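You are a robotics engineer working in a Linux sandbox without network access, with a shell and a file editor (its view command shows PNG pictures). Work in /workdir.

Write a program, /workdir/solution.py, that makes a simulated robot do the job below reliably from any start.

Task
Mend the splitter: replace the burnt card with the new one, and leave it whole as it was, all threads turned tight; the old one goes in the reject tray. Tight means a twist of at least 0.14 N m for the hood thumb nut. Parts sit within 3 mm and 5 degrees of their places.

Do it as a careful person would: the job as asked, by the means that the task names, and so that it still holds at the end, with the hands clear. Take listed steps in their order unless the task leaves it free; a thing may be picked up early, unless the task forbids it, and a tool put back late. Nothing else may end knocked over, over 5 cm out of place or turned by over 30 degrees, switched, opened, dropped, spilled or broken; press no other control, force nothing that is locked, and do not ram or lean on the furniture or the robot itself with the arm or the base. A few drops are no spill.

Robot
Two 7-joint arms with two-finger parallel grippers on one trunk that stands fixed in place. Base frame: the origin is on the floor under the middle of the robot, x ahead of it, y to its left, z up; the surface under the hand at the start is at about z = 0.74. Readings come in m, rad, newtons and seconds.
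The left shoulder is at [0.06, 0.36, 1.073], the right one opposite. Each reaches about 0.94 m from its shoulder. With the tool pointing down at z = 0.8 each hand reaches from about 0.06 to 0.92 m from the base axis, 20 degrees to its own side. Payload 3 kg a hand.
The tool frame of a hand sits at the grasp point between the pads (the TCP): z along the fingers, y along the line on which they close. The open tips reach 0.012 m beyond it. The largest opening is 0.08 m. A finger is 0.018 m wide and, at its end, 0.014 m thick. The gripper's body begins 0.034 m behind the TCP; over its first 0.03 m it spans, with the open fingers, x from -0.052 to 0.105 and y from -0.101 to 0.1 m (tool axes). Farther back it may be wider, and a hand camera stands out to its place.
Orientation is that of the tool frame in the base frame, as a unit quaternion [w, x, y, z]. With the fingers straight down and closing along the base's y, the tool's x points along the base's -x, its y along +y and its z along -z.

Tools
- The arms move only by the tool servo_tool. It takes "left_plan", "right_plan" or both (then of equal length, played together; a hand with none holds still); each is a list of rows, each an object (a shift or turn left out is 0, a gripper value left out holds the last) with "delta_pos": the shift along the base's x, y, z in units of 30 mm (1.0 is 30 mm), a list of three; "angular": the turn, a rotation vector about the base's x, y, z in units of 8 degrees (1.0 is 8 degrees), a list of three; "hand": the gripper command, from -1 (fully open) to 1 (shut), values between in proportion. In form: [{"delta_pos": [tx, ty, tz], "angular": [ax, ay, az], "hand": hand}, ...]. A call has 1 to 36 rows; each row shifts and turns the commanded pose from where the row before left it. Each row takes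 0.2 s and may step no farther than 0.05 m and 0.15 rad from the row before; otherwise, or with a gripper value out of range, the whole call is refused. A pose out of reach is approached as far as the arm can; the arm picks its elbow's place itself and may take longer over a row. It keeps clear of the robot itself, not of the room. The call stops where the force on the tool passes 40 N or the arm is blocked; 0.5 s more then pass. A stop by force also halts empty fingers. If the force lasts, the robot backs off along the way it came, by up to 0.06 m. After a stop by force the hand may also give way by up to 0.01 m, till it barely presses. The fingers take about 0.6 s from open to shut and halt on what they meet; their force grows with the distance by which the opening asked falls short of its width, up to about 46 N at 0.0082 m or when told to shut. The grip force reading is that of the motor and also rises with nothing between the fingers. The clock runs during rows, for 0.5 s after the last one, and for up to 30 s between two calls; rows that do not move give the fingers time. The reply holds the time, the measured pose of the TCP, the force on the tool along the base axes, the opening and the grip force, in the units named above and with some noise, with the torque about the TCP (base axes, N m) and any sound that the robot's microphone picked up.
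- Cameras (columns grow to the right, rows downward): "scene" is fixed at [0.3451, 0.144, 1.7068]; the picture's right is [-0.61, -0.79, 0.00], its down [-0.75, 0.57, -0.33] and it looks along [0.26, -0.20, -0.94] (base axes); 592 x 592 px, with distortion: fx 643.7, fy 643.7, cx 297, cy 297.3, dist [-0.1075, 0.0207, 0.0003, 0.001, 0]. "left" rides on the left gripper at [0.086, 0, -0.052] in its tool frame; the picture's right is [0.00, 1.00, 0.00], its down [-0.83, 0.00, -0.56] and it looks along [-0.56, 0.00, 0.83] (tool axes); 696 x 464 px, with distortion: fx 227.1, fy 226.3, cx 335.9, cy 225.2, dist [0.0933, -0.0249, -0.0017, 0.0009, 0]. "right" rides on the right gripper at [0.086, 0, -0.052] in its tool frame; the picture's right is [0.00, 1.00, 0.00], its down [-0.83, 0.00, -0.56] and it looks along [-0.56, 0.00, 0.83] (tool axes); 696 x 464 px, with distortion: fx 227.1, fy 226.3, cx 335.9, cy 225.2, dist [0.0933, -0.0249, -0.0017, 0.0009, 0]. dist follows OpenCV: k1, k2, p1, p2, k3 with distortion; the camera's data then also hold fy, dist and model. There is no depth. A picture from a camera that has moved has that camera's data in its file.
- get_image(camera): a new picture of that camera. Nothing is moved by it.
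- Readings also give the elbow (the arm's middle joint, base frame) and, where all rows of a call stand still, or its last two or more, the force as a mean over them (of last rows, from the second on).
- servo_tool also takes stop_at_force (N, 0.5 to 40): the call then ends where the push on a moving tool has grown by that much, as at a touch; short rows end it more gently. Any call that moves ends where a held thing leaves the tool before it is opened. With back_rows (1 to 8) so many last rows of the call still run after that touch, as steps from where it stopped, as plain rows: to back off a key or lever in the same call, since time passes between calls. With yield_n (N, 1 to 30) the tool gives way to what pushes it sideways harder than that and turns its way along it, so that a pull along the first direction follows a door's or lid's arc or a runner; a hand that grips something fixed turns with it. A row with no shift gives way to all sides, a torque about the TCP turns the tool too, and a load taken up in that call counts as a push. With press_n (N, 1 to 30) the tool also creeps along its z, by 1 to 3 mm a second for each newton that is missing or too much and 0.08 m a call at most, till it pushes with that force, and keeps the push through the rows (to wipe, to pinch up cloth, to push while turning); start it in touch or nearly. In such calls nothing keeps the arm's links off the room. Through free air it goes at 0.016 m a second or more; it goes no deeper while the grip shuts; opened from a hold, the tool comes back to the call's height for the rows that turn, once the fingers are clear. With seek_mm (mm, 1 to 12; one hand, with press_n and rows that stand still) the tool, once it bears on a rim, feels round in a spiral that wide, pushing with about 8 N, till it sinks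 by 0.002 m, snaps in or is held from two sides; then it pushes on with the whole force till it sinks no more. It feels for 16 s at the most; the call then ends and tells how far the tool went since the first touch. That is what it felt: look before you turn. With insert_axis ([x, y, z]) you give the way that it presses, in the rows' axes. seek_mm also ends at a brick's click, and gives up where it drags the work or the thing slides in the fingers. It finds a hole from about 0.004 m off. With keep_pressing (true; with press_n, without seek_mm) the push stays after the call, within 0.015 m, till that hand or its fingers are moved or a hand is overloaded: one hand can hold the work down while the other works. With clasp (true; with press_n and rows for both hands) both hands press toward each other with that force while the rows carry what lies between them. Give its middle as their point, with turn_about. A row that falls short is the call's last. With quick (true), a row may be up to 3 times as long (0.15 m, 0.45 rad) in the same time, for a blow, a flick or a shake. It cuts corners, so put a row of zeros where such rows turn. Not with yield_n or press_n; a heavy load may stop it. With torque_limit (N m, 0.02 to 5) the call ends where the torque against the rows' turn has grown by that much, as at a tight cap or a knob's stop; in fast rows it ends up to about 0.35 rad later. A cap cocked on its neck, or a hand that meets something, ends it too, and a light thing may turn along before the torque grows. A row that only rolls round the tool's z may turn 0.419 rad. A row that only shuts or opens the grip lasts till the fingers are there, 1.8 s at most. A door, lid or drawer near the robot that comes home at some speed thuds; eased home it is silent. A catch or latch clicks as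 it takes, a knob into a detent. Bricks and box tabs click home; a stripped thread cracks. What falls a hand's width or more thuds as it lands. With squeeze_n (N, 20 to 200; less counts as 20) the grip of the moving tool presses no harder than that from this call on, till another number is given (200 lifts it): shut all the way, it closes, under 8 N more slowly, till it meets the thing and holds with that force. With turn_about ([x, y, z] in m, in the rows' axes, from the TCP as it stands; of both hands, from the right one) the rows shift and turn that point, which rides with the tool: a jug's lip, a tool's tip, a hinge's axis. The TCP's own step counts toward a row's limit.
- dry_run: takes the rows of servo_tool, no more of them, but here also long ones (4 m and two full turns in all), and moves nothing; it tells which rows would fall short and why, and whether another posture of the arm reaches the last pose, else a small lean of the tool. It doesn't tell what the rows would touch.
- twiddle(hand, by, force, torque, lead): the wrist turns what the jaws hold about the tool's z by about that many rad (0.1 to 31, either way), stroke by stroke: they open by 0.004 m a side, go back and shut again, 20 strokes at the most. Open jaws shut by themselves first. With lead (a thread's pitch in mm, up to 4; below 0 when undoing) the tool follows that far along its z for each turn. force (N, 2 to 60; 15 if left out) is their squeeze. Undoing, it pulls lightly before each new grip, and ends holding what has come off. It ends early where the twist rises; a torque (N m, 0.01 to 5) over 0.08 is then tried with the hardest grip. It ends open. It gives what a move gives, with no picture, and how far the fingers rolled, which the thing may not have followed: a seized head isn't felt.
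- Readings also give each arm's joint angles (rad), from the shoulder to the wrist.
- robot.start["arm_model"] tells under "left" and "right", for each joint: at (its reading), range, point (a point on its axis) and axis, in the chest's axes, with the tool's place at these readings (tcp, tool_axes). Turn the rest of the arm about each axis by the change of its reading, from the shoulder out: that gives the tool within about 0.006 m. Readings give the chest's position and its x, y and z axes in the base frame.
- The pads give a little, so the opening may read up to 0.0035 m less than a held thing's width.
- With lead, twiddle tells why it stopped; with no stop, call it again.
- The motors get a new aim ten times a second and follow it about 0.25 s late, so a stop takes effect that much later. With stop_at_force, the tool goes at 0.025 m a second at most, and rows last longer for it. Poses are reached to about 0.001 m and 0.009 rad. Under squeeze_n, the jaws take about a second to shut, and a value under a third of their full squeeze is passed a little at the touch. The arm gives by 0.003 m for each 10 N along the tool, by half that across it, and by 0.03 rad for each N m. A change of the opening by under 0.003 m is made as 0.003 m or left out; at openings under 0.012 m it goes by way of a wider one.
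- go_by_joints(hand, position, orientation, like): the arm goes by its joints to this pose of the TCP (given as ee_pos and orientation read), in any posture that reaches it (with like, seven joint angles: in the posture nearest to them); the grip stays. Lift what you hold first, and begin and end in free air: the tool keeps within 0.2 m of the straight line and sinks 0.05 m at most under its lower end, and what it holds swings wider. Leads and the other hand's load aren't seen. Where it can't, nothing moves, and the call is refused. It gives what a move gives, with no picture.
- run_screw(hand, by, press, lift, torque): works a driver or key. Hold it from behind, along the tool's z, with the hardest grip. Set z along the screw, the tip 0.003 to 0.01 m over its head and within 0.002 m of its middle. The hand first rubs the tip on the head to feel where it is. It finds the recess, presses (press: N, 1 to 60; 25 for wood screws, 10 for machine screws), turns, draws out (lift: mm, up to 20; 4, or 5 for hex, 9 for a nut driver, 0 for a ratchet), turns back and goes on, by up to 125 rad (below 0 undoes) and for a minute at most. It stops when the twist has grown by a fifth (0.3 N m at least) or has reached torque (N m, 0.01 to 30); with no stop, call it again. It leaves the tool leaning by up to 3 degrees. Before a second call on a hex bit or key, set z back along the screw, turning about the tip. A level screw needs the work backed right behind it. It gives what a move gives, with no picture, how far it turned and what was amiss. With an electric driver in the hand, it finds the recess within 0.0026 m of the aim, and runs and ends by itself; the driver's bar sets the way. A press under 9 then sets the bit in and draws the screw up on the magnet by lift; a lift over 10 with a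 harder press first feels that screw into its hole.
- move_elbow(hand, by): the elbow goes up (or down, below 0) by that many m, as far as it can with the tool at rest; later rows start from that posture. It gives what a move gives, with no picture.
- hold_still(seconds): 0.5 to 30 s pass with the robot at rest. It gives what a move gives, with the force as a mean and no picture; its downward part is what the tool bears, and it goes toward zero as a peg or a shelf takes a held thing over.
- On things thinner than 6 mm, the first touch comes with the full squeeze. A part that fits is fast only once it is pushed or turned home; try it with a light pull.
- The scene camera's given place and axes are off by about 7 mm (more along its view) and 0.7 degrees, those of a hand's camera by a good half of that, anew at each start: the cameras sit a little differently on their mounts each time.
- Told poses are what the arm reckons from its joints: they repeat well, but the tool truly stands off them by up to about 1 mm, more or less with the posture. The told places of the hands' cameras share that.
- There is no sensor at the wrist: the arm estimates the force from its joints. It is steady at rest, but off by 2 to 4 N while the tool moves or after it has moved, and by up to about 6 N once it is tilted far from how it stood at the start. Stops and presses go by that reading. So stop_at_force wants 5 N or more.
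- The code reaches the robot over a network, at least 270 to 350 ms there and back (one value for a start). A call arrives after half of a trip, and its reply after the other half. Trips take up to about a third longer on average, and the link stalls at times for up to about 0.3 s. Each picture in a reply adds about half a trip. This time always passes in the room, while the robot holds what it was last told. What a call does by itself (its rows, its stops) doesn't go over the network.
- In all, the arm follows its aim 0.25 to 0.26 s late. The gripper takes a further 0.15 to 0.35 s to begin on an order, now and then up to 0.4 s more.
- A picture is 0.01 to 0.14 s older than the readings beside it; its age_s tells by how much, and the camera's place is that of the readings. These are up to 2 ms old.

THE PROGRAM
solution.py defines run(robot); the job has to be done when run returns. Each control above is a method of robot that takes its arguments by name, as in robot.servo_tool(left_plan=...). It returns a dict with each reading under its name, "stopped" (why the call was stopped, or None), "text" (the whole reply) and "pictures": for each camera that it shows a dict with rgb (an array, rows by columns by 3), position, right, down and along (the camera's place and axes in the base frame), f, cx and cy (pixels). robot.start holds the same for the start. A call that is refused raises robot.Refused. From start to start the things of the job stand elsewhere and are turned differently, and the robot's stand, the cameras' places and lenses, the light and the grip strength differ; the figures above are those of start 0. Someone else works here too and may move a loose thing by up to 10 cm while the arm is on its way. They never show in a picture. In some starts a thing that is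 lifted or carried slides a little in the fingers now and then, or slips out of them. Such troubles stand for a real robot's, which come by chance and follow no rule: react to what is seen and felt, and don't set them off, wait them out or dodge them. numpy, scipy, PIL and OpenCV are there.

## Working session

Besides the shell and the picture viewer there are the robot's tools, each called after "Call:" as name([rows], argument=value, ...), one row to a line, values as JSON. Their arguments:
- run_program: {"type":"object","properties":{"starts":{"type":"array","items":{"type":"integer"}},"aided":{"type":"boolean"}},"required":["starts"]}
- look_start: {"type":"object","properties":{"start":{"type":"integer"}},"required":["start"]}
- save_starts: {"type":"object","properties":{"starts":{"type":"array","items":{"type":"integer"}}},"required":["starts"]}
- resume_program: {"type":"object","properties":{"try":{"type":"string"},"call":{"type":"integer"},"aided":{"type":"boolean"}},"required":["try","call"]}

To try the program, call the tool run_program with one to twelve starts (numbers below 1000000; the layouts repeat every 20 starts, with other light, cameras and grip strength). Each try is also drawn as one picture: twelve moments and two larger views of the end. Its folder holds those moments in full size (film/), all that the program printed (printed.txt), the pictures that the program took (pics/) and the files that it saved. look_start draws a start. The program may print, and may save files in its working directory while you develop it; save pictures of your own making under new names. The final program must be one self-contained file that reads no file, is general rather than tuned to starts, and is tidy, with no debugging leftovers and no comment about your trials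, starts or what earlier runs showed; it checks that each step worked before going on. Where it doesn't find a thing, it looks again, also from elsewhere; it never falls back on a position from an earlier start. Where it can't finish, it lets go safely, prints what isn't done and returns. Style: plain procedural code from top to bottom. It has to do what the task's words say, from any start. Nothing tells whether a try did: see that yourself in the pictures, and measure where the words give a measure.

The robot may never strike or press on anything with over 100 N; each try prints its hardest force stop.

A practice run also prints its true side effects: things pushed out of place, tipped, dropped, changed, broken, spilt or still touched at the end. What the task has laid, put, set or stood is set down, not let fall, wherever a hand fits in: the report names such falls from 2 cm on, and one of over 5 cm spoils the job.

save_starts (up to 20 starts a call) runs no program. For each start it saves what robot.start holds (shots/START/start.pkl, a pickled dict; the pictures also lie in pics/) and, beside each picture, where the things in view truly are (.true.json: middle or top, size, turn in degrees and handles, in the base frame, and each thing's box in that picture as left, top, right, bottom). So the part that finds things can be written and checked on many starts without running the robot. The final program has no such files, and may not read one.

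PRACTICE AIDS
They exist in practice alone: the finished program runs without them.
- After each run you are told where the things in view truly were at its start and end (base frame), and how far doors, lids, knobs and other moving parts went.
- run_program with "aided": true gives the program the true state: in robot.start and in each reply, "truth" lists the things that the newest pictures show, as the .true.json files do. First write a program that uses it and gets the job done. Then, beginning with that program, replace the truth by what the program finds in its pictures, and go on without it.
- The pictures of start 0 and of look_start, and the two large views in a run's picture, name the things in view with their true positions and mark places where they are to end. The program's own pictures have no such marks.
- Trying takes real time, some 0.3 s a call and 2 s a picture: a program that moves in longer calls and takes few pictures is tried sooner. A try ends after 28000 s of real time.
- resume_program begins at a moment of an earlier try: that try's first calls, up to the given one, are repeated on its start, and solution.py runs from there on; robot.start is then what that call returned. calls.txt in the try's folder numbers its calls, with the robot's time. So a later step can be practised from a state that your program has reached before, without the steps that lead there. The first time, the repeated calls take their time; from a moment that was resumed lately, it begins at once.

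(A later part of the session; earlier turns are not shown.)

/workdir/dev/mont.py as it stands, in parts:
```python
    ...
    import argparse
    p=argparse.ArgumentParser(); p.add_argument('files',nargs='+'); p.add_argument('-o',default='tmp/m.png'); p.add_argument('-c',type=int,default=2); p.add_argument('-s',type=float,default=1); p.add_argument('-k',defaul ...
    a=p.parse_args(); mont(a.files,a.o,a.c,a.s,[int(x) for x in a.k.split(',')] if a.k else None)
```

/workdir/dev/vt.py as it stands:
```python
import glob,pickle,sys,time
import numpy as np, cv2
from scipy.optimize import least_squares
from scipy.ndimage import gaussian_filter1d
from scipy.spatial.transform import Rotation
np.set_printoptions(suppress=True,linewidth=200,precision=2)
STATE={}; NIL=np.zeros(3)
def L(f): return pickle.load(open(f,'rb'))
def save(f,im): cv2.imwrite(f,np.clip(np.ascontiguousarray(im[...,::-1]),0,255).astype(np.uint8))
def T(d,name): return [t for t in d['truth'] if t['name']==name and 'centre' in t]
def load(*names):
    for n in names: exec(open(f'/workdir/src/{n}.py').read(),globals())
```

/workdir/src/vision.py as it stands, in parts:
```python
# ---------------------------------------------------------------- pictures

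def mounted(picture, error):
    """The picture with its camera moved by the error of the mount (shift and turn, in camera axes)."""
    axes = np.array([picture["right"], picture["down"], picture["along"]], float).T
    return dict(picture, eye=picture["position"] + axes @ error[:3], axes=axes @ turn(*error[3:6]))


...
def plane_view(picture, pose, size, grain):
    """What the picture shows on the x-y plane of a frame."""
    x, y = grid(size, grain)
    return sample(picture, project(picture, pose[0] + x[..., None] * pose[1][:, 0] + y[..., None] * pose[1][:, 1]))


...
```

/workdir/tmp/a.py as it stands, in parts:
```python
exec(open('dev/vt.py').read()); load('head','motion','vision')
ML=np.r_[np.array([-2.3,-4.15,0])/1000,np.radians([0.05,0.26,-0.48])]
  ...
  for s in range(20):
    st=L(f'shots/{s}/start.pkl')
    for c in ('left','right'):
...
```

```bash
cd /workdir && cut -c1-250 runs/016_start0/log.txt | grep -v "= grip" | head -190
```

```text
   4.3  > survey left . [550.   0. 795.]r[0. 0. 0.] 0.3000 call 2
   9.7    pic 1 call 6 left hood[615, 70, 821]y-90t0 card[580, -93, 777]y-90t0 nut[615, 126, 852]y-90t0 nut[615, 14, 852]y-90t0 chassis[613, 70, 802]y-90t0 tray[655, -185, 762]y-90t0 leaflet[864, 23, 873]y-86t0
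   9.7    = fit_hood 0.3000 -> 1.00:[618.8  71.3 849.9]r[0.2 1.1 0.3] 
   9.7  < survey -> [618.8  71.6 797.9]r[0.  0.  0.1] 
   9.7  > feel_level call 6
  23.7    pic 2 call 10 left
  23.7    = fit_hood 0.0200 -> 1.00:[618.8  71.3 849.5]r[-0.   0.2 -0.1] 
  23.7    = locate left the splitter 0.0200 -> [618.9  71.4 797.5]r[ 0.  -0.  -0.3] 
  32.0    = touch left 0.0350 -> True l p=[618.9  70.9 859.1]r[ 0.   0.1 -0.2] F=[-0.1, 0.9, 0.7] Mz=0.05 w=0.0205 g=0.1
  33.6  level 0.7950999999999999
  33.6  < feel_level -> None l p=[618.8  71.2 874.1]r[ 0.   0.1 -0.2] F=[-0.5, -0.4, -0.5] Mz=-0.21 w=0.0205 g=0.0
  33.6  > calibrate left call 15
  38.1    pic 3 call 19 left
  42.5    pic 4 call 23 left
  47.1    pic 5 call 27 left
  52.3    pic 6 call 31 left
  60.0    pic 7 call 35 left
  65.8    pic 8 call 39 left
  65.8    = fit_hood 0.0200 -> 1.00:[618.8  71.3 849.4]r[ 0.1  0.1 -0.1] 
  65.8    = fit_hood 0.0200 -> 1.00:[618.7  71.  849.1]r[ 0.1  0.1 -0.2] 
  65.8    = fit_hood 0.0200 -> 1.00:[618.9  71.3 849.6]r[0.3 0.2 0. ] 
  65.8    = fit_hood 0.0200 -> 1.00:[616.1  73.5 849.3]r[ 0.3  0.2 -0. ] 
  65.8    = fit_hood 0.0200 -> 1.00:[616.9  65.6 849.4]r[-0.2 -0.1 -0.1] 
  65.8    = fit_hood 0.0200 -> 1.00:[612.1  67.  849.6]r[-0.2 -0.3 -0. ] 
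  65.8  mount [-1.39 -4.45  0.14] [-0.03 -0.17 -0.21] [615.2  69.4 795.1]r[ 0. -0.  0.]
  65.8  < calibrate -> None 
  65.8  > free_spots [., ., .] call 39
  74.9    pic 9 call 43 left
  74.9  < free_spots -> [[555.1 239.4 751.1], [555.1 309.4 751.1], [635.1 309.4 751.1]] l p=[635.3 300.  965.1]r[0.1 0.  0.2] F=[-1.1, -1.3, 0.9] Mz=-0.06 w=0.0798 g=0.0
  79.4  > calibrate right call 45
  86.1    pic 10 call 49 right
  90.5    pic 11 call 53 right
  94.9    pic 12 call 57 right
 100.2    pic 13 call 61 right
 108.0    pic 14 call 65 right
 113.8    pic 15 call 69 right
 113.8    = fit_hood 0.0200 -> 1.00:[615.4  69.3 848.9]r[ 0.1  0.5 -0.3] 
 113.8    = fit_hood 0.0200 -> 1.00:[615.9  69.  848.9]r[ 0.1  0.5 -0.3] 
 113.8    = fit_hood 0.0200 -> 1.00:[615.4  69.  848.7]r[-0.1  0.6 -0.4] 
 113.8    = fit_hood 0.0200 -> 1.00:[615.2  68.5 848.8]r[ 0.2  0.4 -0.4] 
 113.8    = fit_hood 0.0200 -> 1.00:[615.   70.  848.3]r[-0.1 -0.  -0.4] 
 113.8    = fit_hood 0.0200 -> 1.00:[614.3  69.5 849. ]r[-0.  -0.7 -0.4] 
 113.8  mount [ 0.1  -2.53  1.3 ] [-0.43  0.01 -0.24] [614.9  69.2 795.1]r[ 0.  -0.  -0.1]
 113.8  < calibrate -> None 
 122.5  > undo_nut 0.0560 call 71
 128.8    pic 16 call 75 left
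 128.8    = locate left the chassis -> [615.3  69.2 795.1]r[ 0. -0.  0.] 
 137.1    = lower left -> True l p=[615.3 125.4 861.8]r[  0.   -0.1 -89.9] F=[-0.5, 0.2, 1.3] Mz=-0.02 w=0.0345 g=0.0
 145.7    = held_fast left -> True l p=[614.5 125.7 862. ]r[ 0.1 -0.2 29.3] F=[-1.5, 1.0, -0.6] Mz=-0.08 w=0.0184 g=45.6
 155.8    = held_fast left -> True l p=[614.2 125.2 862.1]r[ 0.   0.  40.7] F=[-3.9, 2.7, -1.2] Mz=-0.17 w=0.0186 g=45.8
 166.1    = held_fast left -> True l p=[614.8 125.6 862.1]r[ 0.5  0.  42.2] F=[-1.3, 0.4, -0.7] Mz=-0.08 w=0.0186 g=45.8
 175.8    = held_fast left -> True l p=[615.2 125.9 862.7]r[ 0.1 -0.4 43.4] F=[-1.7, 0.6, -1.0] Mz=0.01 w=0.0189 g=46.1
 185.7    = held_fast left -> True l p=[615.5 126.1 862.3]r[ 0.2  0.2 43.5] F=[0.6, 0.2, 0.0] Mz=0.04 w=0.0189 g=45.9
 195.6    = held_fast left -> True l p=[615.3 126.2 862. ]r[-0.4 -0.1 44.2] F=[-2.0, 1.0, 0.8] Mz=-0.04 w=0.0186 g=46.4
 205.5    = held_fast left -> True l p=[614.9 125.6 862.5]r[ 0.  0. 45.] F=[-1.0, 1.4, 1.0] Mz=-0.07 w=0.0184 g=45.5
 215.5    = held_fast left -> True l p=[615.1 125.7 862.1]r[ 0.1 -0.2 46.2] F=[-1.2, 1.0, 1.0] Mz=-0.08 w=0.0189 g=46.0
 225.7    = held_fast left -> False l p=[615.1 125.1 866.4]r[-0.2 -0.4 45.9] F=[-0.8, 0.3, -0.1] Mz=-0.01 w=0.0191 g=46.4
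 227.2  < undo_nut -> None l p=[615.7 125.2 879.2]r[-0.4 -0.4 45.9] F=[-0.7, 0.4, -1.6] Mz=-0.12 w=0.0191 g=45.3
 227.2  > park_nut [555.1 239.4 751.1] [[615.3  13.2 847.1]] call 116
 235.8    EV l p=[554.  238.7 784.2]r[  0.3  -0.1 -90. ] F=[-0.7, 0.5, 0.0] Mz=0.0 w=0.0 g=35.8 {'stop_at_force': 6} ['stopped in row 1 (left hand): the held thing left the tool; the commanded pose is now the measured one']
 239.7    = touch left 0.0400 -> True l p=[553.9 239.1 774. ]r[  0.3  -0.1 -90. ] F=[0.4, 0.8, 0.6] Mz=0.0 w=0.0 g=35.5
 239.7    = set_down left nut 0.0340 -> False l p=[553.9 239.1 774. ]r[  0.3  -0.1 -90. ] F=[0.4, 0.8, 0.6] Mz=0.0 w=0.0 g=35.5
 239.7    > pick_nut [553.9 239.1 756.3] [[615.3  13.2 847.1]] call 122
 244.9      pic 17 call 126 left nut[554, 239, 756]y82t0
 244.9      = locate left a nut 0.0360 -> [554.2 239.2 762.1]r[ 0. -0. -0.] 
 251.8      = lower left -> True l p=[553.8 238.9 781.8]r[ -0.1   0.1 -89.8] F=[-0.9, 1.2, 2.0] Mz=0.04 w=0.0361 g=0.0
 256.7      = touch left 0.0300 -> True l p=[554.9 239.3 763. ]r[  0.    0.  -89.8] F=[-0.3, 0.6, 1.5] Mz=0.03 w=0.0361 g=0.0
 260.7    < pick_nut -> None l p=[554.4 239.2 789.4]r[  0.    0.  -89.8] F=[-1.1, 0.5, -1.0] Mz=-0.03 w=0.0189 g=46.5
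 270.8    = touch left 0.0400 -> True l p=[555.1 239.9 763.4]r[  0.    0.  -89.8] F=[-0.4, -0.6, 0.3] Mz=-0.04 w=0.0189 g=46.3
 274.1    = set_down left nut 0.0340 -> True l p=[555.3 239.9 783.3]r[  0.   -0.1 -89.8] F=[0.3, -0.2, -0.8] Mz=-0.05 w=0.0338 g=0.0
 274.1  < park_nut -> [555.1 239.4 756.3] l p=[555.3 239.9 783.3]r[  0.   -0.1 -89.8] F=[0.3, -0.2, -0.8] Mz=-0.05 w=0.0338 g=0.0
 274.1  > undo_nut -0.0560 call 142
 280.5    pic 18 call 146 left nut[556, 240, 756]y81t0
 280.5    = locate left the chassis -> [615.4  69.3 795.1]r[ 0.  -0.  -0.4] 
 288.8    = lower left -> True l p=[614.9  13.4 861.5]r[ -0.1  -0.1 -90.6] F=[-0.4, 0.3, 0.2] Mz=0.04 w=0.0338 g=0.0
 297.7    = held_fast left -> True l p=[614.4  13.8 862.5]r[ 0.2 -0.2 27.7] F=[-1.1, 1.3, 1.2] Mz=0.05 w=0.0184 g=45.6
 307.1    = held_fast left -> True l p=[614.7  13.7 861.9]r[ 0.1 -0.4 37.9] F=[-1.0, -0.6, -0.3] Mz=-0.06 w=0.0186 g=46.1
 317.0    = held_fast left -> True l p=[615.1  13.9 862.2]r[-0.1 -0.2 38.8] F=[-0.5, 1.4, -0.3] Mz=-0.03 w=0.0189 g=46.4
 326.9    = held_fast left -> True l p=[615.1  13.8 862.4]r[-0.1 -0.1 40.1] F=[-1.1, 0.9, 0.4] Mz=-0.01 w=0.0189 g=46.0
 336.8    = held_fast left -> True l p=[614.8  13.6 862. ]r[-0.1 -0.2 40.2] F=[-1.8, 1.4, -0.1] Mz=-0.02 w=0.0189 g=46.4
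 346.8    = held_fast left -> True l p=[615.4  13.9 861.7]r[ 0.1 -0.2 41.4] F=[-0.7, -0.1, -0.3] Mz=-0.09 w=0.0184 g=46.0
 356.6    = held_fast left -> True l p=[614.9  13.7 862.5]r[ 0.  -0.4 41.1] F=[-1.5, -0.6, 0.1] Mz=0.07 w=0.0184 g=46.4
 366.5    = held_fast left -> True l p=[615.7  14.3 861.9]r[ 0.   0.  41.7] F=[-0.3, -0.9, -0.1] Mz=0.0 w=0.0191 g=46.1
 376.2    = held_fast left -> False l p=[614.4  13.3 866.7]r[ 0.   0.1 42.2] F=[-0.8, -0.4, -2.3] Mz=-0.08 w=0.0191 g=45.6
 377.7  < undo_nut -> None l p=[614.9  13.2 878.9]r[-0.1  0.  42.2] F=[-0.3, -0.4, -1.8] Mz=-0.03 w=0.0191 g=46.3
 377.7  > park_nut [555.1 309.4 751.1] [[555.1 239.4 756.3]] call 187
 390.3    = touch left 0.0400 -> True l p=[555.6 308.6 763.3]r[ -0.1  -0.1 -90.5] F=[0.1, 0.3, 1.3] Mz=-0.03 w=0.0191 g=46.3
 393.6    = set_down left nut 0.0340 -> True l p=[555.2 308.9 783.4]r[ -0.1  -0.1 -90.5] F=[-0.7, 0.0, -1.0] Mz=-0.02 w=0.034 g=0.1
 393.6  < park_nut -> [555.1 309.4 756.3] l p=[555.2 308.9 783.4]r[ -0.1  -0.1 -90.5] F=[-0.7, 0.0, -1.0] Mz=-0.02 w=0.034 g=0.1
 393.6  > park_hood [635.1 309.4 751.1] call 194
 393.6    > pick_hood [615.4  69.3 847.1]r[ 0.  -0.  -0.4] call 194
 399.1      pic 19 call 198 left nut[556, 308, 756]y90t0 chassis[614, 70, 802]y-90t0
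 399.1      = fit_hood 0.0200 -> 1.00:[615.6  68.5 845.9]r[-0.3  0.1 -0.2] 
 399.1      = locate left the hood 0.0800 -> [615.6  68.5 845.9]r[-0.3  0.1 -0.2] 
 405.9      = lower left -> True l p=[616.3  68.5 829.9]r[ -0.3   0.1 -90.3] F=[-0.8, -0.1, 1.1] Mz=-0.11 w=0.08 g=0.1
 410.4    < pick_hood -> None l p=[615.5  68.3 905.9]r[ -0.3   0.1 -90.3] F=[-0.7, 0.1, -2.8] Mz=-0.06 w=0.0559 g=45.8
 419.4    = touch left 0.0400 -> True l p=[636.2 308.8 785.9]r[ -0.3   0.1 -90.3] F=[-0.8, -0.8, 0.8] Mz=-0.06 w=0.0559 g=45.9
 422.7    = set_down left hood 0.0800 -> True l p=[635.3 309.3 806. ]r[ -0.1   0.1 -90.3] F=[-1.6, 0.1, -0.9] Mz=-0.01 w=0.0798 g=0.0
 422.7  < park_hood -> [635.1 309.4 803.1]r[ 0.  -0.  -0.4] l p=[635.3 309.3 806. ]r[ -0.1   0.1 -90.3] F=[-1.6, 0.1, -0.9] Mz=-0.01 w=0.0798 g=0.0
 429.2  pic 20 call 214 left hood[636, 310, 777]y-90t0 card[615, 97, 819]y-90t0 card[615, 37, 819]y-90t0 BURNT[615, 67, 819]y-90t0
 429.2  = locate left the chassis -> [615.7  69.1 795.1]r[ 0.  -0.  -0.2] 
 429.2  > burnt_colour call 214
 434.4    pic 21 call 217 left
 434.4    = scorched_share red -> 0.0000 
 434.4    = scorched_share green -> 0.4576 
 434.4    = scorched_share blue -> 0.0000 
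 434.4  < burnt_colour -> green l p=[615.1  69.5 906.6]r[ -0.1  -0.3 -90. ] F=[-0.6, 0.1, 0.8] Mz=0.05 w=0.0798 g=0.1
 440.6  > pull_card green call 219
 447.6    pic 22 call 223 right
 447.6    = locate right the chassis -> [615.1  69.1 795.1]r[ 0.  -0.  -0.3] 
 455.6    = lower right -> True r p=[615.6  68.5 837.6]r[ 0.   0.  -0.1] F=[-0.3, -2.1, -0.2] Mz=0.01 w=0.0136 g=0.0
 459.0    EV r p=[615.5  68.6 849.6]r[ 0.   0.  -0.5] F=[1.6, -0.6, -3.6] Mz=0.02 w=0.0007 g=45.7 {} ['heard: pop']
 460.7  < pull_card -> None r p=[615.6  68.3 907.5]r[ 0.   0.  -0.5] F=[0.5, 0.5, -1.3] Mz=-0.08 w=0.0007 g=45.8
 460.7  > discard_card green call 231
 464.1    pic 23 call 234 right BURNT[644, -154, 888]y-90t0(in r [ 0.4 -2.4 19.6]) notebook[950, -420, 746]y-98t0
 467.2    pic 24 call 237 right BURNT[689, -192, 888]y-90t0(in r [-0.1 -2.2 19.7])
 467.2    = locate right the reject tray -> [ 657.8 -186.2  762.1]r[ 0.  -0.  -0.3] 
 469.4    EV r p=[ 660.5 -184.5  906.8]r[20.2  0.  -0.1] F=[1.2, -0.4, -3.8] Mz=0.15 w=0.0007 g=45.6 {} ['the right forearm leant on something, up to 61 N', 'stopped in row 3 (right hand): the arm was blocked (forearm on something outside); the comma
 474.5    EV r p=[ 660.3 -186.   867. ]r[20.3 -0.1 -0.2] F=[1.0, 1.8, -1.3] Mz=0.15 w=0.0007 g=46.3 {'stop_at_force': 6} ['the right forearm leant on something, up to 21 N']
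 474.5    = touch right 0.0400 -> False r p=[ 660.3 -186.   867. ]r[20.3 -0.1 -0.2] F=[1.0, 1.8, -1.3] Mz=0.15 w=0.0007 g=46.3
 480.8    pic 25 call 244 right BURNT[687, -188, 887]y-90t0(in r [ 0.4 -1.9 19.1])
 480.8    = locate right the reject tray -> [ 657.8 -186.2  762.1]r[ 0.  -0.  -0.3] 
 483.9    EV r p=[ 659.4 -182.8  907.4]r[21.1 -0.2  0.2] F=[1.3, -0.1, -0.3] Mz=0.04 w=0.0007 g=45.6 {} ['the right forearm leant on something, up to 44 N', 'stopped in row 3 (right hand): the arm was blocked (forearm on something outside); the comma
 489.0    = touch right 0.0400 -> False r p=[ 659.3 -182.8  866.7]r[21.1 -0.2  0.2] F=[0.0, 0.6, 0.7] Mz=0.22 w=0.0007 g=46.3
 495.2    pic 26 call 251 right BURNT[687, -189, 888]y-90t0(in r [ 0.5 -2.4 18.9])
 495.2    = locate right the reject tray -> [ 657.8 -186.2  762.1]r[ 0.  -0.  -0.3] 
 503.9    = touch right 0.0400 -> True r p=[ 657.8 -185.9  792.4]r[22.8  0.  -0.1] F=[1.4, -0.4, 0.8] Mz=0.13 w=0.0007 g=46.0
 505.1    pic 27 call 257 right BURNT[658, -180, 774]y-90t23(in r [-0.2 -1.8 19.2]) tray[656, -185, 762]y-90t0(in r [  1.8 -11.1  28.3])
 505.1    = is_tray_floor -> True 
 509.5    EV r p=[ 658.1 -199.   780.7]r[22.7  0.   0.3] F=[1.0, 2.6, 2.1] Mz=0.3 w=0.0198 g=0.0 {'stop_at_force': 6} ['the right forearm leant on something, up to 36 N', 'hardest press of base, trunk or arm so far: 35 N']
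 513.1    EV r p=[ 657.7 -198.7  811.8]r[22.7 -0.1  0.3] F=[1.5, -0.2, -1.6] Mz=0.11 w=0.0198 g=0.0 {} ['the right forearm leant on something, up to 40 N', 'hardest press of base, trunk or arm so far: 40 N']
 514.8    EV r p=[ 657.8 -198.8  906.5]r[22.7 -0.1  0.3] F=[2.2, -0.3, -2.3] Mz=0.13 w=0.0198 g=0.1 {} ['hardest press of base, trunk or arm so far: 40 N']
 516.4    EV r p=[ 707.9 -186.2  907.1]r[ 0.   0.  -0.2] F=[0.1, 1.2, -2.0] Mz=0.11 w=0.0198 g=0.1 {} ['hardest press of base, trunk or arm so far: 40 N']
 517.7    EV r p=[ 707.8 -186.3  907.2]r[ 0.  -0.1 -0.2] F=[-0.1, 0.9, -2.2] Mz=0.12 w=0.0198 g=0.0 {} ['hardest press of base, trunk or arm so far: 40 N']
 517.7    pic 28 call 264 right BURNT[656, -187, 757]y8t92
 517.7    = locate right the reject tray -> [ 656.8 -186.2  762.1]r[ 0.  -0.  -0.3] 
 519.5    EV r p=[ 707.8 -186.3  907.2]r[ 0.  -0.1 -0.2] F=[0.0, 0.9, -2.1] Mz=0.12 w=0.0198 g=0.0 {} ['hardest press of base, trunk or arm so far: 40 N']
 519.5    pic 29 call 266 right
 519.5    = tray_has_card -> True 
 519.5  < discard_card -> None r p=[ 707.8 -186.3  907.2]r[ 0.  -0.1 -0.2] F=[0.0, 0.9, -2.1] Mz=0.12 w=0.0198 g=0.0
 519.5  > seat_card green call 266
 522.4    EV r p=[615.6  69.2 906.4]r[-0.3  0.1 -0.5] F=[1.0, -0.8, -1.5] Mz=0.01 w=0.0198 g=0.0 {} ['hardest press of base, trunk or arm so far: 40 N']
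 523.6    EV r p=[615.5  69.4 907. ]r[-0.1  0.  -0.5] F=[1.2, 0.2, -2.0] Mz=-0.07 w=0.0198 g=0.2 {} ['hardest press of base, trunk or arm so far: 40 N']
 523.6    pic 30 call 269 right
 523.6    = locate right the chassis -> [615.3  68.4 795.1]r[ 0.  -0.  -0.6] 
 523.6    > aim_card green call 269
 528.0      EV l p=[ 617.3  256.7 1072.7]r[-15.9 -15.6 -89.4] F=[-2.0, 1.6, 0.2] Mz=0.03 w=0.0798 g=0.0 {} ['hardest press of base, trunk or arm so far: 40 N']
 530.1      EV l p=[617.  257.  929.9]r[-15.9 -15.7 -89.3] F=[-1.9, 0.5, 0.0] Mz=0.11 w=0.0798 g=0.1 {} ['hardest press of base, trunk or arm so far: 40 N']
 531.4      EV l p=[617.1 257.1 930. ]r[-15.9 -15.6 -89.3] F=[-1.8, 0.5, 0.2] Mz=0.13 w=0.0798 g=0.0 {} ['hardest press of base, trunk or arm so far: 40 N']
 531.4      pic 31 call 273 left
 531.4      = fit_card green 0.0150 -> None 
 531.4      = fit_card red 0.0080 -> 0.94:[615.2  98.4 839.2]r[ 0.   0.3 -0.6] 
 533.1      EV l p=[596.9 257.5 929.4]r[-15.7 -15.6 -89.4] F=[0.0, 1.1, -0.5] Mz=-0.05 w=0.0798 g=0.0 {} ['hardest press of base, trunk or arm so far: 40 N']
 534.5      EV l p=[596.8 257.9 930.1]r[-15.9 -15.6 -89.3] F=[-0.2, 1.3, -1.1] Mz=-0.03 w=0.0798 g=0.1 {} ['hardest press of base, trunk or arm so far: 40 N']
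 534.5      pic 32 call 276 left
 534.5      = fit_card green 0.0150 -> None 
 534.5      = fit_card red 0.0080 -> 0.94:[615.3  98.4 838.9]r[ 0.   0.4 -0.6] 
 536.5      EV l p=[637.2 258.1 929.6]r[-16.  -15.5 -89.4] F=[-2.2, 0.6, 0.8] Mz=-0.04 w=0.0798 g=0.0 {} ['hardest press of base, trunk or arm so far: 40 N']
 537.8      EV l p=[637.  258.  929.5]r[-15.9 -15.6 -89.3] F=[-2.6, 0.2, 1.0] Mz=-0.04 w=0.0798 g=0.0 {} ['hardest press of base, trunk or arm so far: 40 N']
 537.8      pic 33 call 279 left
 537.8      = fit_card green 0.0150 -> None 
 537.8      = fit_card red 0.0080 -> 0.94:[615.   98.4 839.3]r[ 0.   0.2 -0.6] 
 537.8  > let_go call 279
 539.5    EV l p=[637.  258.  929.5]r[-15.9 -15.6 -89.3] F=[-2.5, 0.3, 1.0] Mz=-0.05 w=0.0798 g=0.1 {'squeeze_n': 200} ['hardest press of base, trunk or arm so far: 40 N']
 541.6    EV l p=[ 637.5  257.8 1072.9]r[-15.9 -15.6 -89.3] F=[-0.8, 1.1, -2.1] Mz=-0.13 w=0.0798 g=0.0 {} ['hardest press of base, trunk or arm so far: 40 N']
 545.4    EV l p=[ 420.1  360.4 1072.3]r[ 0.3 -0.1 -0.1] F=[0.1, 0.2, 0.2] Mz=0.02 w=0.0798 g=0.1 {} ['hardest press of base, trunk or arm so far: 40 N']
 546.7    EV r p=[615.4  69.5 907. ]r[-0.1  0.  -0.3] F=[0.8, -1.1, -3.4] Mz=-0.1 w=0.0338 g=0.1 {'squeeze_n': 200} ['hardest press of base, trunk or arm so far: 40 N']
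 549.1    EV r p=[ 615.4   69.6 1072.7]r[-0.1  0.  -0.3] F=[0.9, -0.1, -2.8] Mz=0.1 w=0.0338 g=0.1 {} ['hardest press of base, trunk or arm so far: 40 N']
 552.4    EV r p=[ 419.7 -360.  1072.9]r[ 0.3  0.2 -0.1] F=[2.7, 1.5, -1.5] Mz=0.0 w=0.08 g=0.1 {} ['hardest press of base, trunk or arm so far: 40 N']
 552.4  < let_go -> None l p=[ 420.4  360.  1072.5]r[ 0.2  0.  -0.3] F=[-0.1, 0.8, 0.0] Mz=-0.08 w=0.0798 g=0.0
 552.4  END calls 285
 552.4  pic 34 call 286 scene
```

View /workdir/runs/016_start0/film.png

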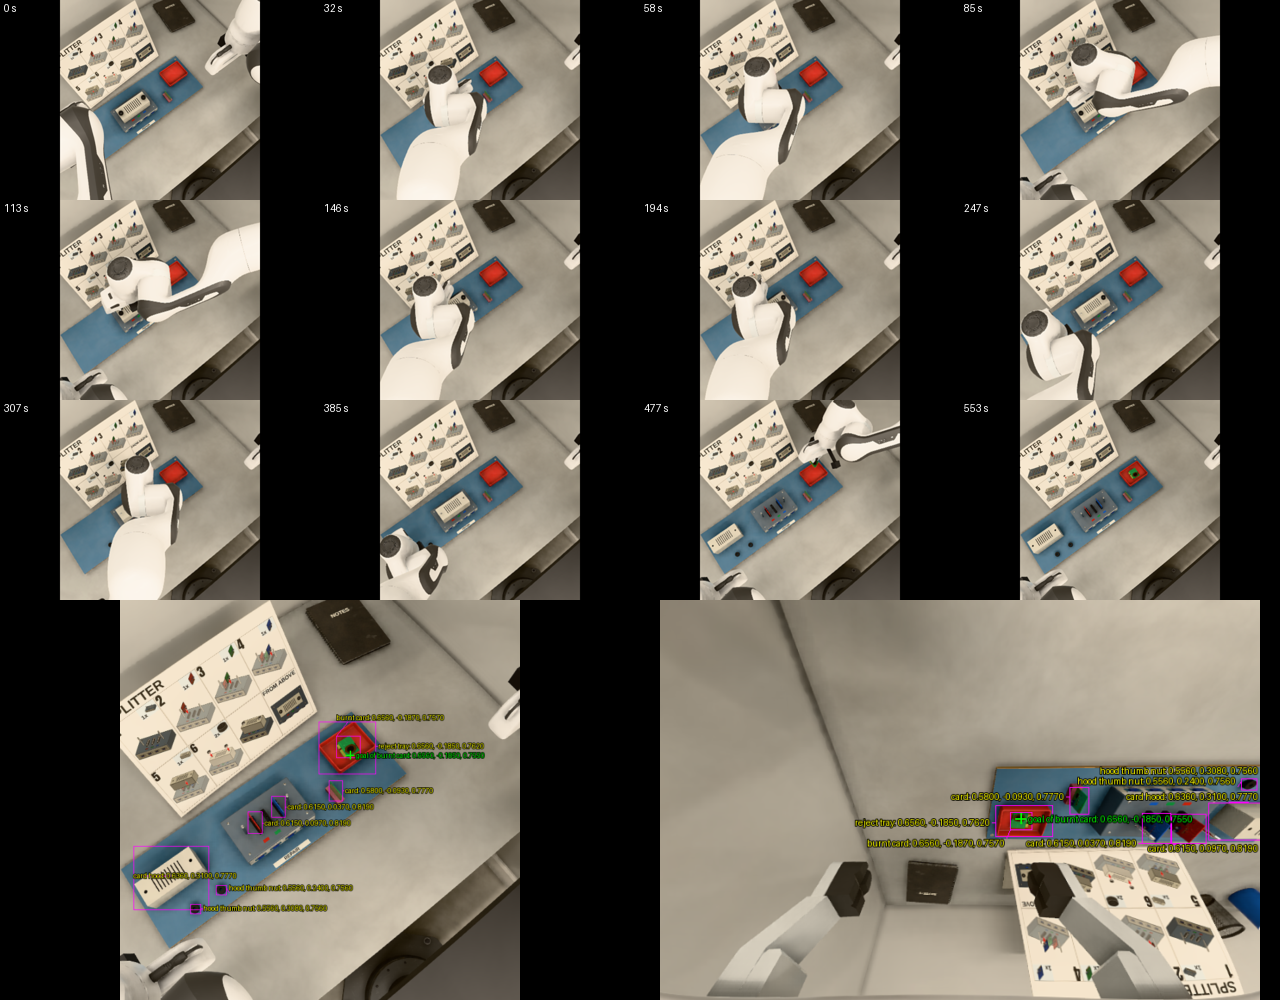

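```bash
cd /workdir && for s in 12 5 17; do echo == $s; grep -E "EV|mount|level|locate" runs/016_start$s/log.txt | grep -v "hardest press of base, trunk or arm so far: [0-9]* N'\]$" | cut -c1-260; done; sed -n 225,240p runs/016_start0/calls.txt | cut -c1-300
```

```text
== 12
   9.4  > feel_level call 6
  23.2    = locate left the splitter 0.0200 -> [715.6  70.2 798.6]r[ 0.  -0.  -0.1] 
  33.8  level 0.7955
  33.8  < feel_level -> None l p=[715.5  70.  874.4]r[-0.3 -0.1 -0.3] F=[-0.4, -1.5, 0.5] Mz=0.03 w=0.0202 g=0.1
  66.3  mount [-1.38 -1.07  2.59] [ 0.18  0.58 -0.18] [715.7  71.1 795.5]r[ 0.  -0.   0.2]
 116.4  mount [ 1.48 -5.41 -9.1 ] [0.05 0.09 0.24] [715.1  70.  795.5]r[ 0.  -0.  -0.1]
 133.7    = locate left the chassis -> [715.6  71.  795.5]r[0.  0.  0.2] 
 255.0    = locate left the chassis -> [716.   71.1 795.5]r[0.  0.  0.2] 
 377.3      = locate left the hood 0.0800 -> [716.5  70.7 847.2]r[-0.3 -0.   0.1] 
 407.6  = locate left the chassis -> [716.2  71.1 795.5]r[-0.   0.   0.4] 
 423.0    EV r p=[ 710.7   63.6 1072.5]r[0.2 0.1 0.5] F=[-0.6, -1.3, -1.1] Mz=0.01 w=0.0799 g=0.1 {} ['right hand out of reach, approached as far as the arm can: row 14 (row 14: the arm is stretched; short by 0.01 m and 0.0 rad)']
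 424.3    = locate right the chassis -> [715.3  69.1 795.5]r[-0.   0.  -0.3] 
 426.6    EV r p=[ 711.9   64.5 1072. ]r[0.3 0.  0.5] F=[0.1, -1.1, -1.4] Mz=-0.19 w=0.0144 g=0.1 {} ['right hand out of reach, approached as far as the arm can: row 1 (row 1: the arm is stretched; short by 0.007 m and 0.017 rad)']
 441.3    EV r p=[715.   69.9 837.7]r[ 0.3  0.1 -0.5] F=[-0.6, 2.4, -0.2] Mz=-0.18 w=0.0007 g=49.7 {'squeeze_n': 200} ['heard: pop']
 451.4    = locate right the reject tray -> [ 757.9 -185.2  762.5]r[-0.   0.  -0.3] 
 473.1    = locate right the reject tray -> [ 757.9 -185.2  762.5]r[-0.   0.  -0.3] 
 479.2    = locate right the chassis -> [715.8  69.6 795.5]r[ 0.   0.  -0.3] 
 504.4    EV r p=[ 714.5   68.5 1054.7]r[-0.1 -0.1 -0.5] F=[-0.3, 0.0, -1.5] Mz=-0.23 w=0.0336 g=0.0 {} ['right hand out of reach, approached as far as the arm can: row 7 (row 7: the arm is stretched; short by 0.018 m and 0.0 rad)']
== 5
   9.2  > feel_level call 6
  22.7    = locate left the splitter 0.0200 -> [620.   68.4 790.4]r[ 0.   0.  -0.1] 
  31.6  level 0.7956
  31.6  < feel_level -> None l p=[620.2  67.6 874.5]r[ 0.   0.1 -0.1] F=[1.1, 0.3, -0.8] Mz=-0.29 w=0.02 g=0.0
  62.5  mount [ 3.36 -1.77 -7.18] [-0.18 -0.45 -0.21] [615.2  69.9 795.6]r[ 0.  0. -0.]
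 110.8  mount [2.04 2.53 3.86] [-0.2  -0.02  0.02] [614.8  70.3 795.6]r[0.  0.  0.1]
 125.7    = locate left the chassis -> [615.2  70.  795.6]r[0.  0.  0.1] 
 243.0    = locate left the chassis -> [615.1  69.8 795.6]r[ 0.  0. -0.] 
 359.5      = locate left the hood 0.0800 -> [615.1  69.5 847.6]r[ 0.1 -0.  -0.2] 
 389.0  = locate left the chassis -> [615.5  69.6 795.6]r[ 0.   0.  -0.4] 
 407.0    = locate right the chassis -> [615.1  70.2 795.6]r[ 0.  0. -0.] 
 418.1    EV r p=[614.5  70.6 851. ]r[ 0.   0.  -0.1] F=[2.5, -1.3, 1.3] Mz=-0.18 w=0.0007 g=51.2 {} ['heard: pop']
 432.5    = locate right the reject tray -> [ 576.9 -162.5  762.6]r[ 0.  0. -0.] 
 434.8    EV r p=[ 577.  -162.6  907.2]r[22.5 -0.3  0. ] F=[1.3, -0.1, 2.1] Mz=0.12 w=0.0007 g=51.8 {} ['the right forearm leant on something, up to 10 N', 'stopped in row 3 (right hand): the arm was blocked (forearm on something outside); the commanded pose i
 439.8    EV r p=[ 577.4 -163.2  867.9]r[22.5 -0.3  0. ] F=[0.7, 2.1, 1.2] Mz=0.24 w=0.0007 g=52.4 {'stop_at_force': 6} ['the right forearm leant on something, up to 7 N']
 445.8    = locate right the reject tray -> [ 576.9 -162.3  762.6]r[ 0.  0. -0.] 
 463.1    EV r p=[ 577.  -179.6  862.1]r[22.8  0.   0.1] F=[1.1, 0.0, 1.5] Mz=0.03 w=0.0197 g=0.1 {} ['the right forearm leant on something, up to 32 N', 'stopped in row 4 (right hand): the arm was blocked; the commanded pose is now the measured one']
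 464.8    EV r p=[ 627.3 -162.5  908.3]r[-0.1 -0.5  0. ] F=[1.0, 1.4, 0.9] Mz=-0.04 w=0.0197 g=0.1 {} ['the right forearm leant on something, up to 4 N']
 466.1    = locate right the reject tray -> [ 575.5 -164.2  762.6]r[ 0.  0. -0.] 
 473.1    = locate right the chassis -> [615.   70.  795.6]r[ 0.  0. -0.] 
== 17
   8.0  > feel_level call 6
  21.3    = locate left the splitter 0.0200 -> [659.   72.6 794.5]r[ 0.   0.  -0.1] 
  31.3  level 0.7945
  31.3  < feel_level -> None l p=[659.2  72.8 873.8]r[0.1 0.  0. ] F=[-0.1, 0.3, -4.6] Mz=-0.02 w=0.0198 g=0.1
  61.6  mount [-3.59  3.85  3.41] [-0.14  0.23  0.06] [664.4  70.2 794.5]r[ 0.   0.  -0.1]
 110.1  mount [ 3.96  2.04 -4.82] [0.31 0.04 0.04] [664.1  70.8 794.5]r[0. 0. 0.]
 125.0    = locate left the chassis -> [664.4  70.1 794.5]r[ 0.  0. -0.] 
 244.2    = locate left the chassis -> [664.3  70.2 794.5]r[ 0.   0.  -0.3] 
 360.1      = locate left the hood 0.0800 -> [664.3  69.  846.3]r[-0.2  0.3 -0.3] 
 389.9  = locate left the chassis -> [664.3  70.  794.5]r[ 0.   0.  -0.2] 
 407.8    = locate right the chassis -> [664.3  70.8 794.5]r[ 0. -0. -0.] 
 418.6    EV r p=[664.5  70.7 849.3]r[ 0.1  0.1 -0.3] F=[0.7, 0.0, -0.4] Mz=-0.31 w=0.0007 g=53.3 {} ['heard: pop']
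 433.0    = locate right the reject tray -> [ 601.1 -163.1  761.5]r[ 0. -0. -0.] 
 453.5    = locate right the reject tray -> [ 599.1 -165.1  761.5]r[ 0. -0. -0.] 
 459.4    = locate right the chassis -> [664.3  70.5 794.5]r[ 0.   0.  -0.1] 
225 451.0 s servo_tool
226 452.5 s servo_tool
227 454.0 s servo_tool
228 455.6 s servo_tool
229 457.1 s servo_tool
230 459.0 s servo_tool
231 460.7 s servo_tool
232 462.9 s servo_tool
233 464.1 s servo_tool
234 464.5 s get_image
235 465.9 s servo_tool
236 467.2 s servo_tool
237 467.5 s get_image
238 469.4 s servo_tool
239 474.5 s servo_tool
240 476.8 s servo_tool
```

```bash
cd /workdir && cat > tmp/b.py <<'E'
exec(open('dev/vt.py').read()); load('head','motion','vision')
ims=[]
for s in (0,3,12,16,1,18):
    st=L(f'shots/{s}/start.pkl')
    p=mounted(st['pictures']['right'],np.zeros(6)); p['rgb']=p['rgb'].astype(np.float32)
    v=plane_view(p,(np.array([0.7,-0.2,0.74]),np.eye(3)),(0.9,1.0),0.002)
    v=np.clip(v,0,255).astype(np.uint8).copy()
    for y in np.arange(-0.7,0.3,0.1):
        c=int((y+0.7)/0.002); cv2.line(v,(c,0),(c,12),(255,0,0),1); cv2.putText(v,f'{y:.1f}',(c-12,26),0,0.35,(255,0,0))
    cv2.putText(v,str(s),(5,60),0,0.7,(255,255,0)); ims.append(v)
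    print(s,st['right_elbow'],st['left_elbow'],st['right_ee_pos'])
save('tmp/m.png',np.vstack([np.hstack(ims[:3]),np.hstack(ims[3:])]))
E
python tmp/b.py
```

```text
0 [0.0179, -0.356, 1.3972] [0.117, 0.353, 1.3949] [0.4726, -0.2337, 1.1036]
3 [0.0451, -0.3511, 1.3991] [0.02, 0.356, 1.397] [0.4926, -0.1949, 1.1181]
12 [0.0621, -0.3501, 1.399] [0.0928, 0.3531, 1.3981] [0.4982, -0.2437, 1.0378]
16 [0.1381, -0.3341, 1.3889] [0.1031, 0.3491, 1.397] [0.5745, -0.1874, 1.0571]
1 [0.113, -0.332, 1.394] [0.0711, 0.3571, 1.399] [0.5253, -0.1281, 1.0601]
18 [0.107, -0.339, 1.396] [0.1018, 0.35, 1.3969] [0.5453, -0.171, 1.0939]
```

View /workdir/tmp/m.png

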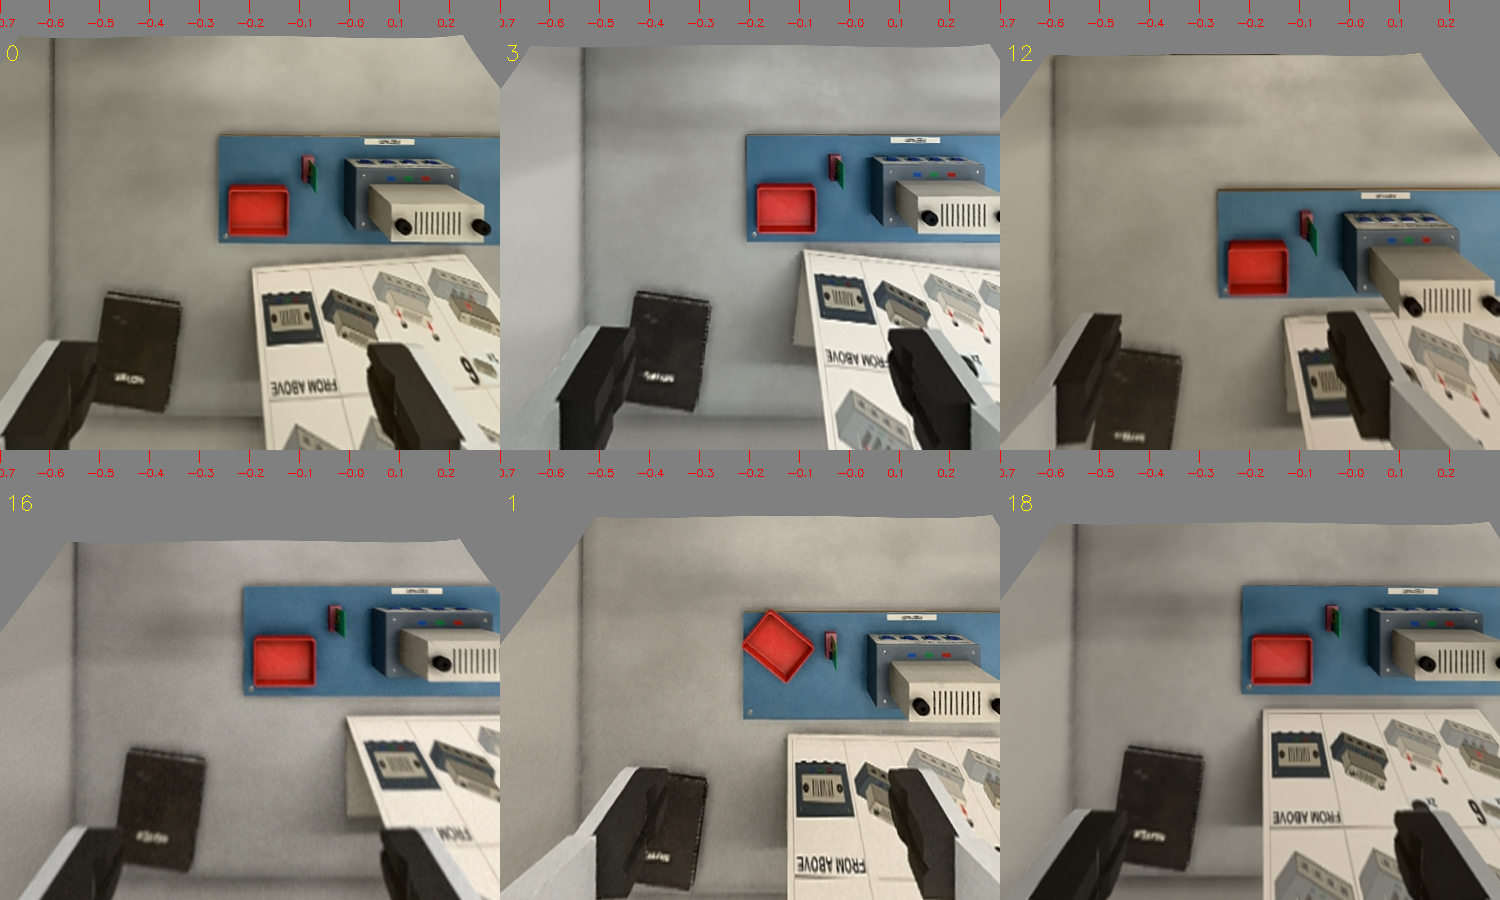

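```bash
cd /workdir && python dev/mont.py runs/016_start0/snap_030.pkl runs/010_start0/snap_30_newhover.pkl runs/016_start12/snap_022.pkl runs/016_start5/snap_027.pkl -c 2 -s 3 -k 210,60,470,330 -o tmp/m.png; ls runs/016_start5/snap*|tail -8
```

```text
runs/016_start5/snap_026.pkl
runs/016_start5/snap_027.pkl
runs/016_start5/snap_028.pkl
runs/016_start5/snap_029.pkl
runs/016_start5/snap_030.pkl
runs/016_start5/snap_031.pkl
runs/016_start5/snap_032.pkl
runs/016_start5/snap_033.pkl
```

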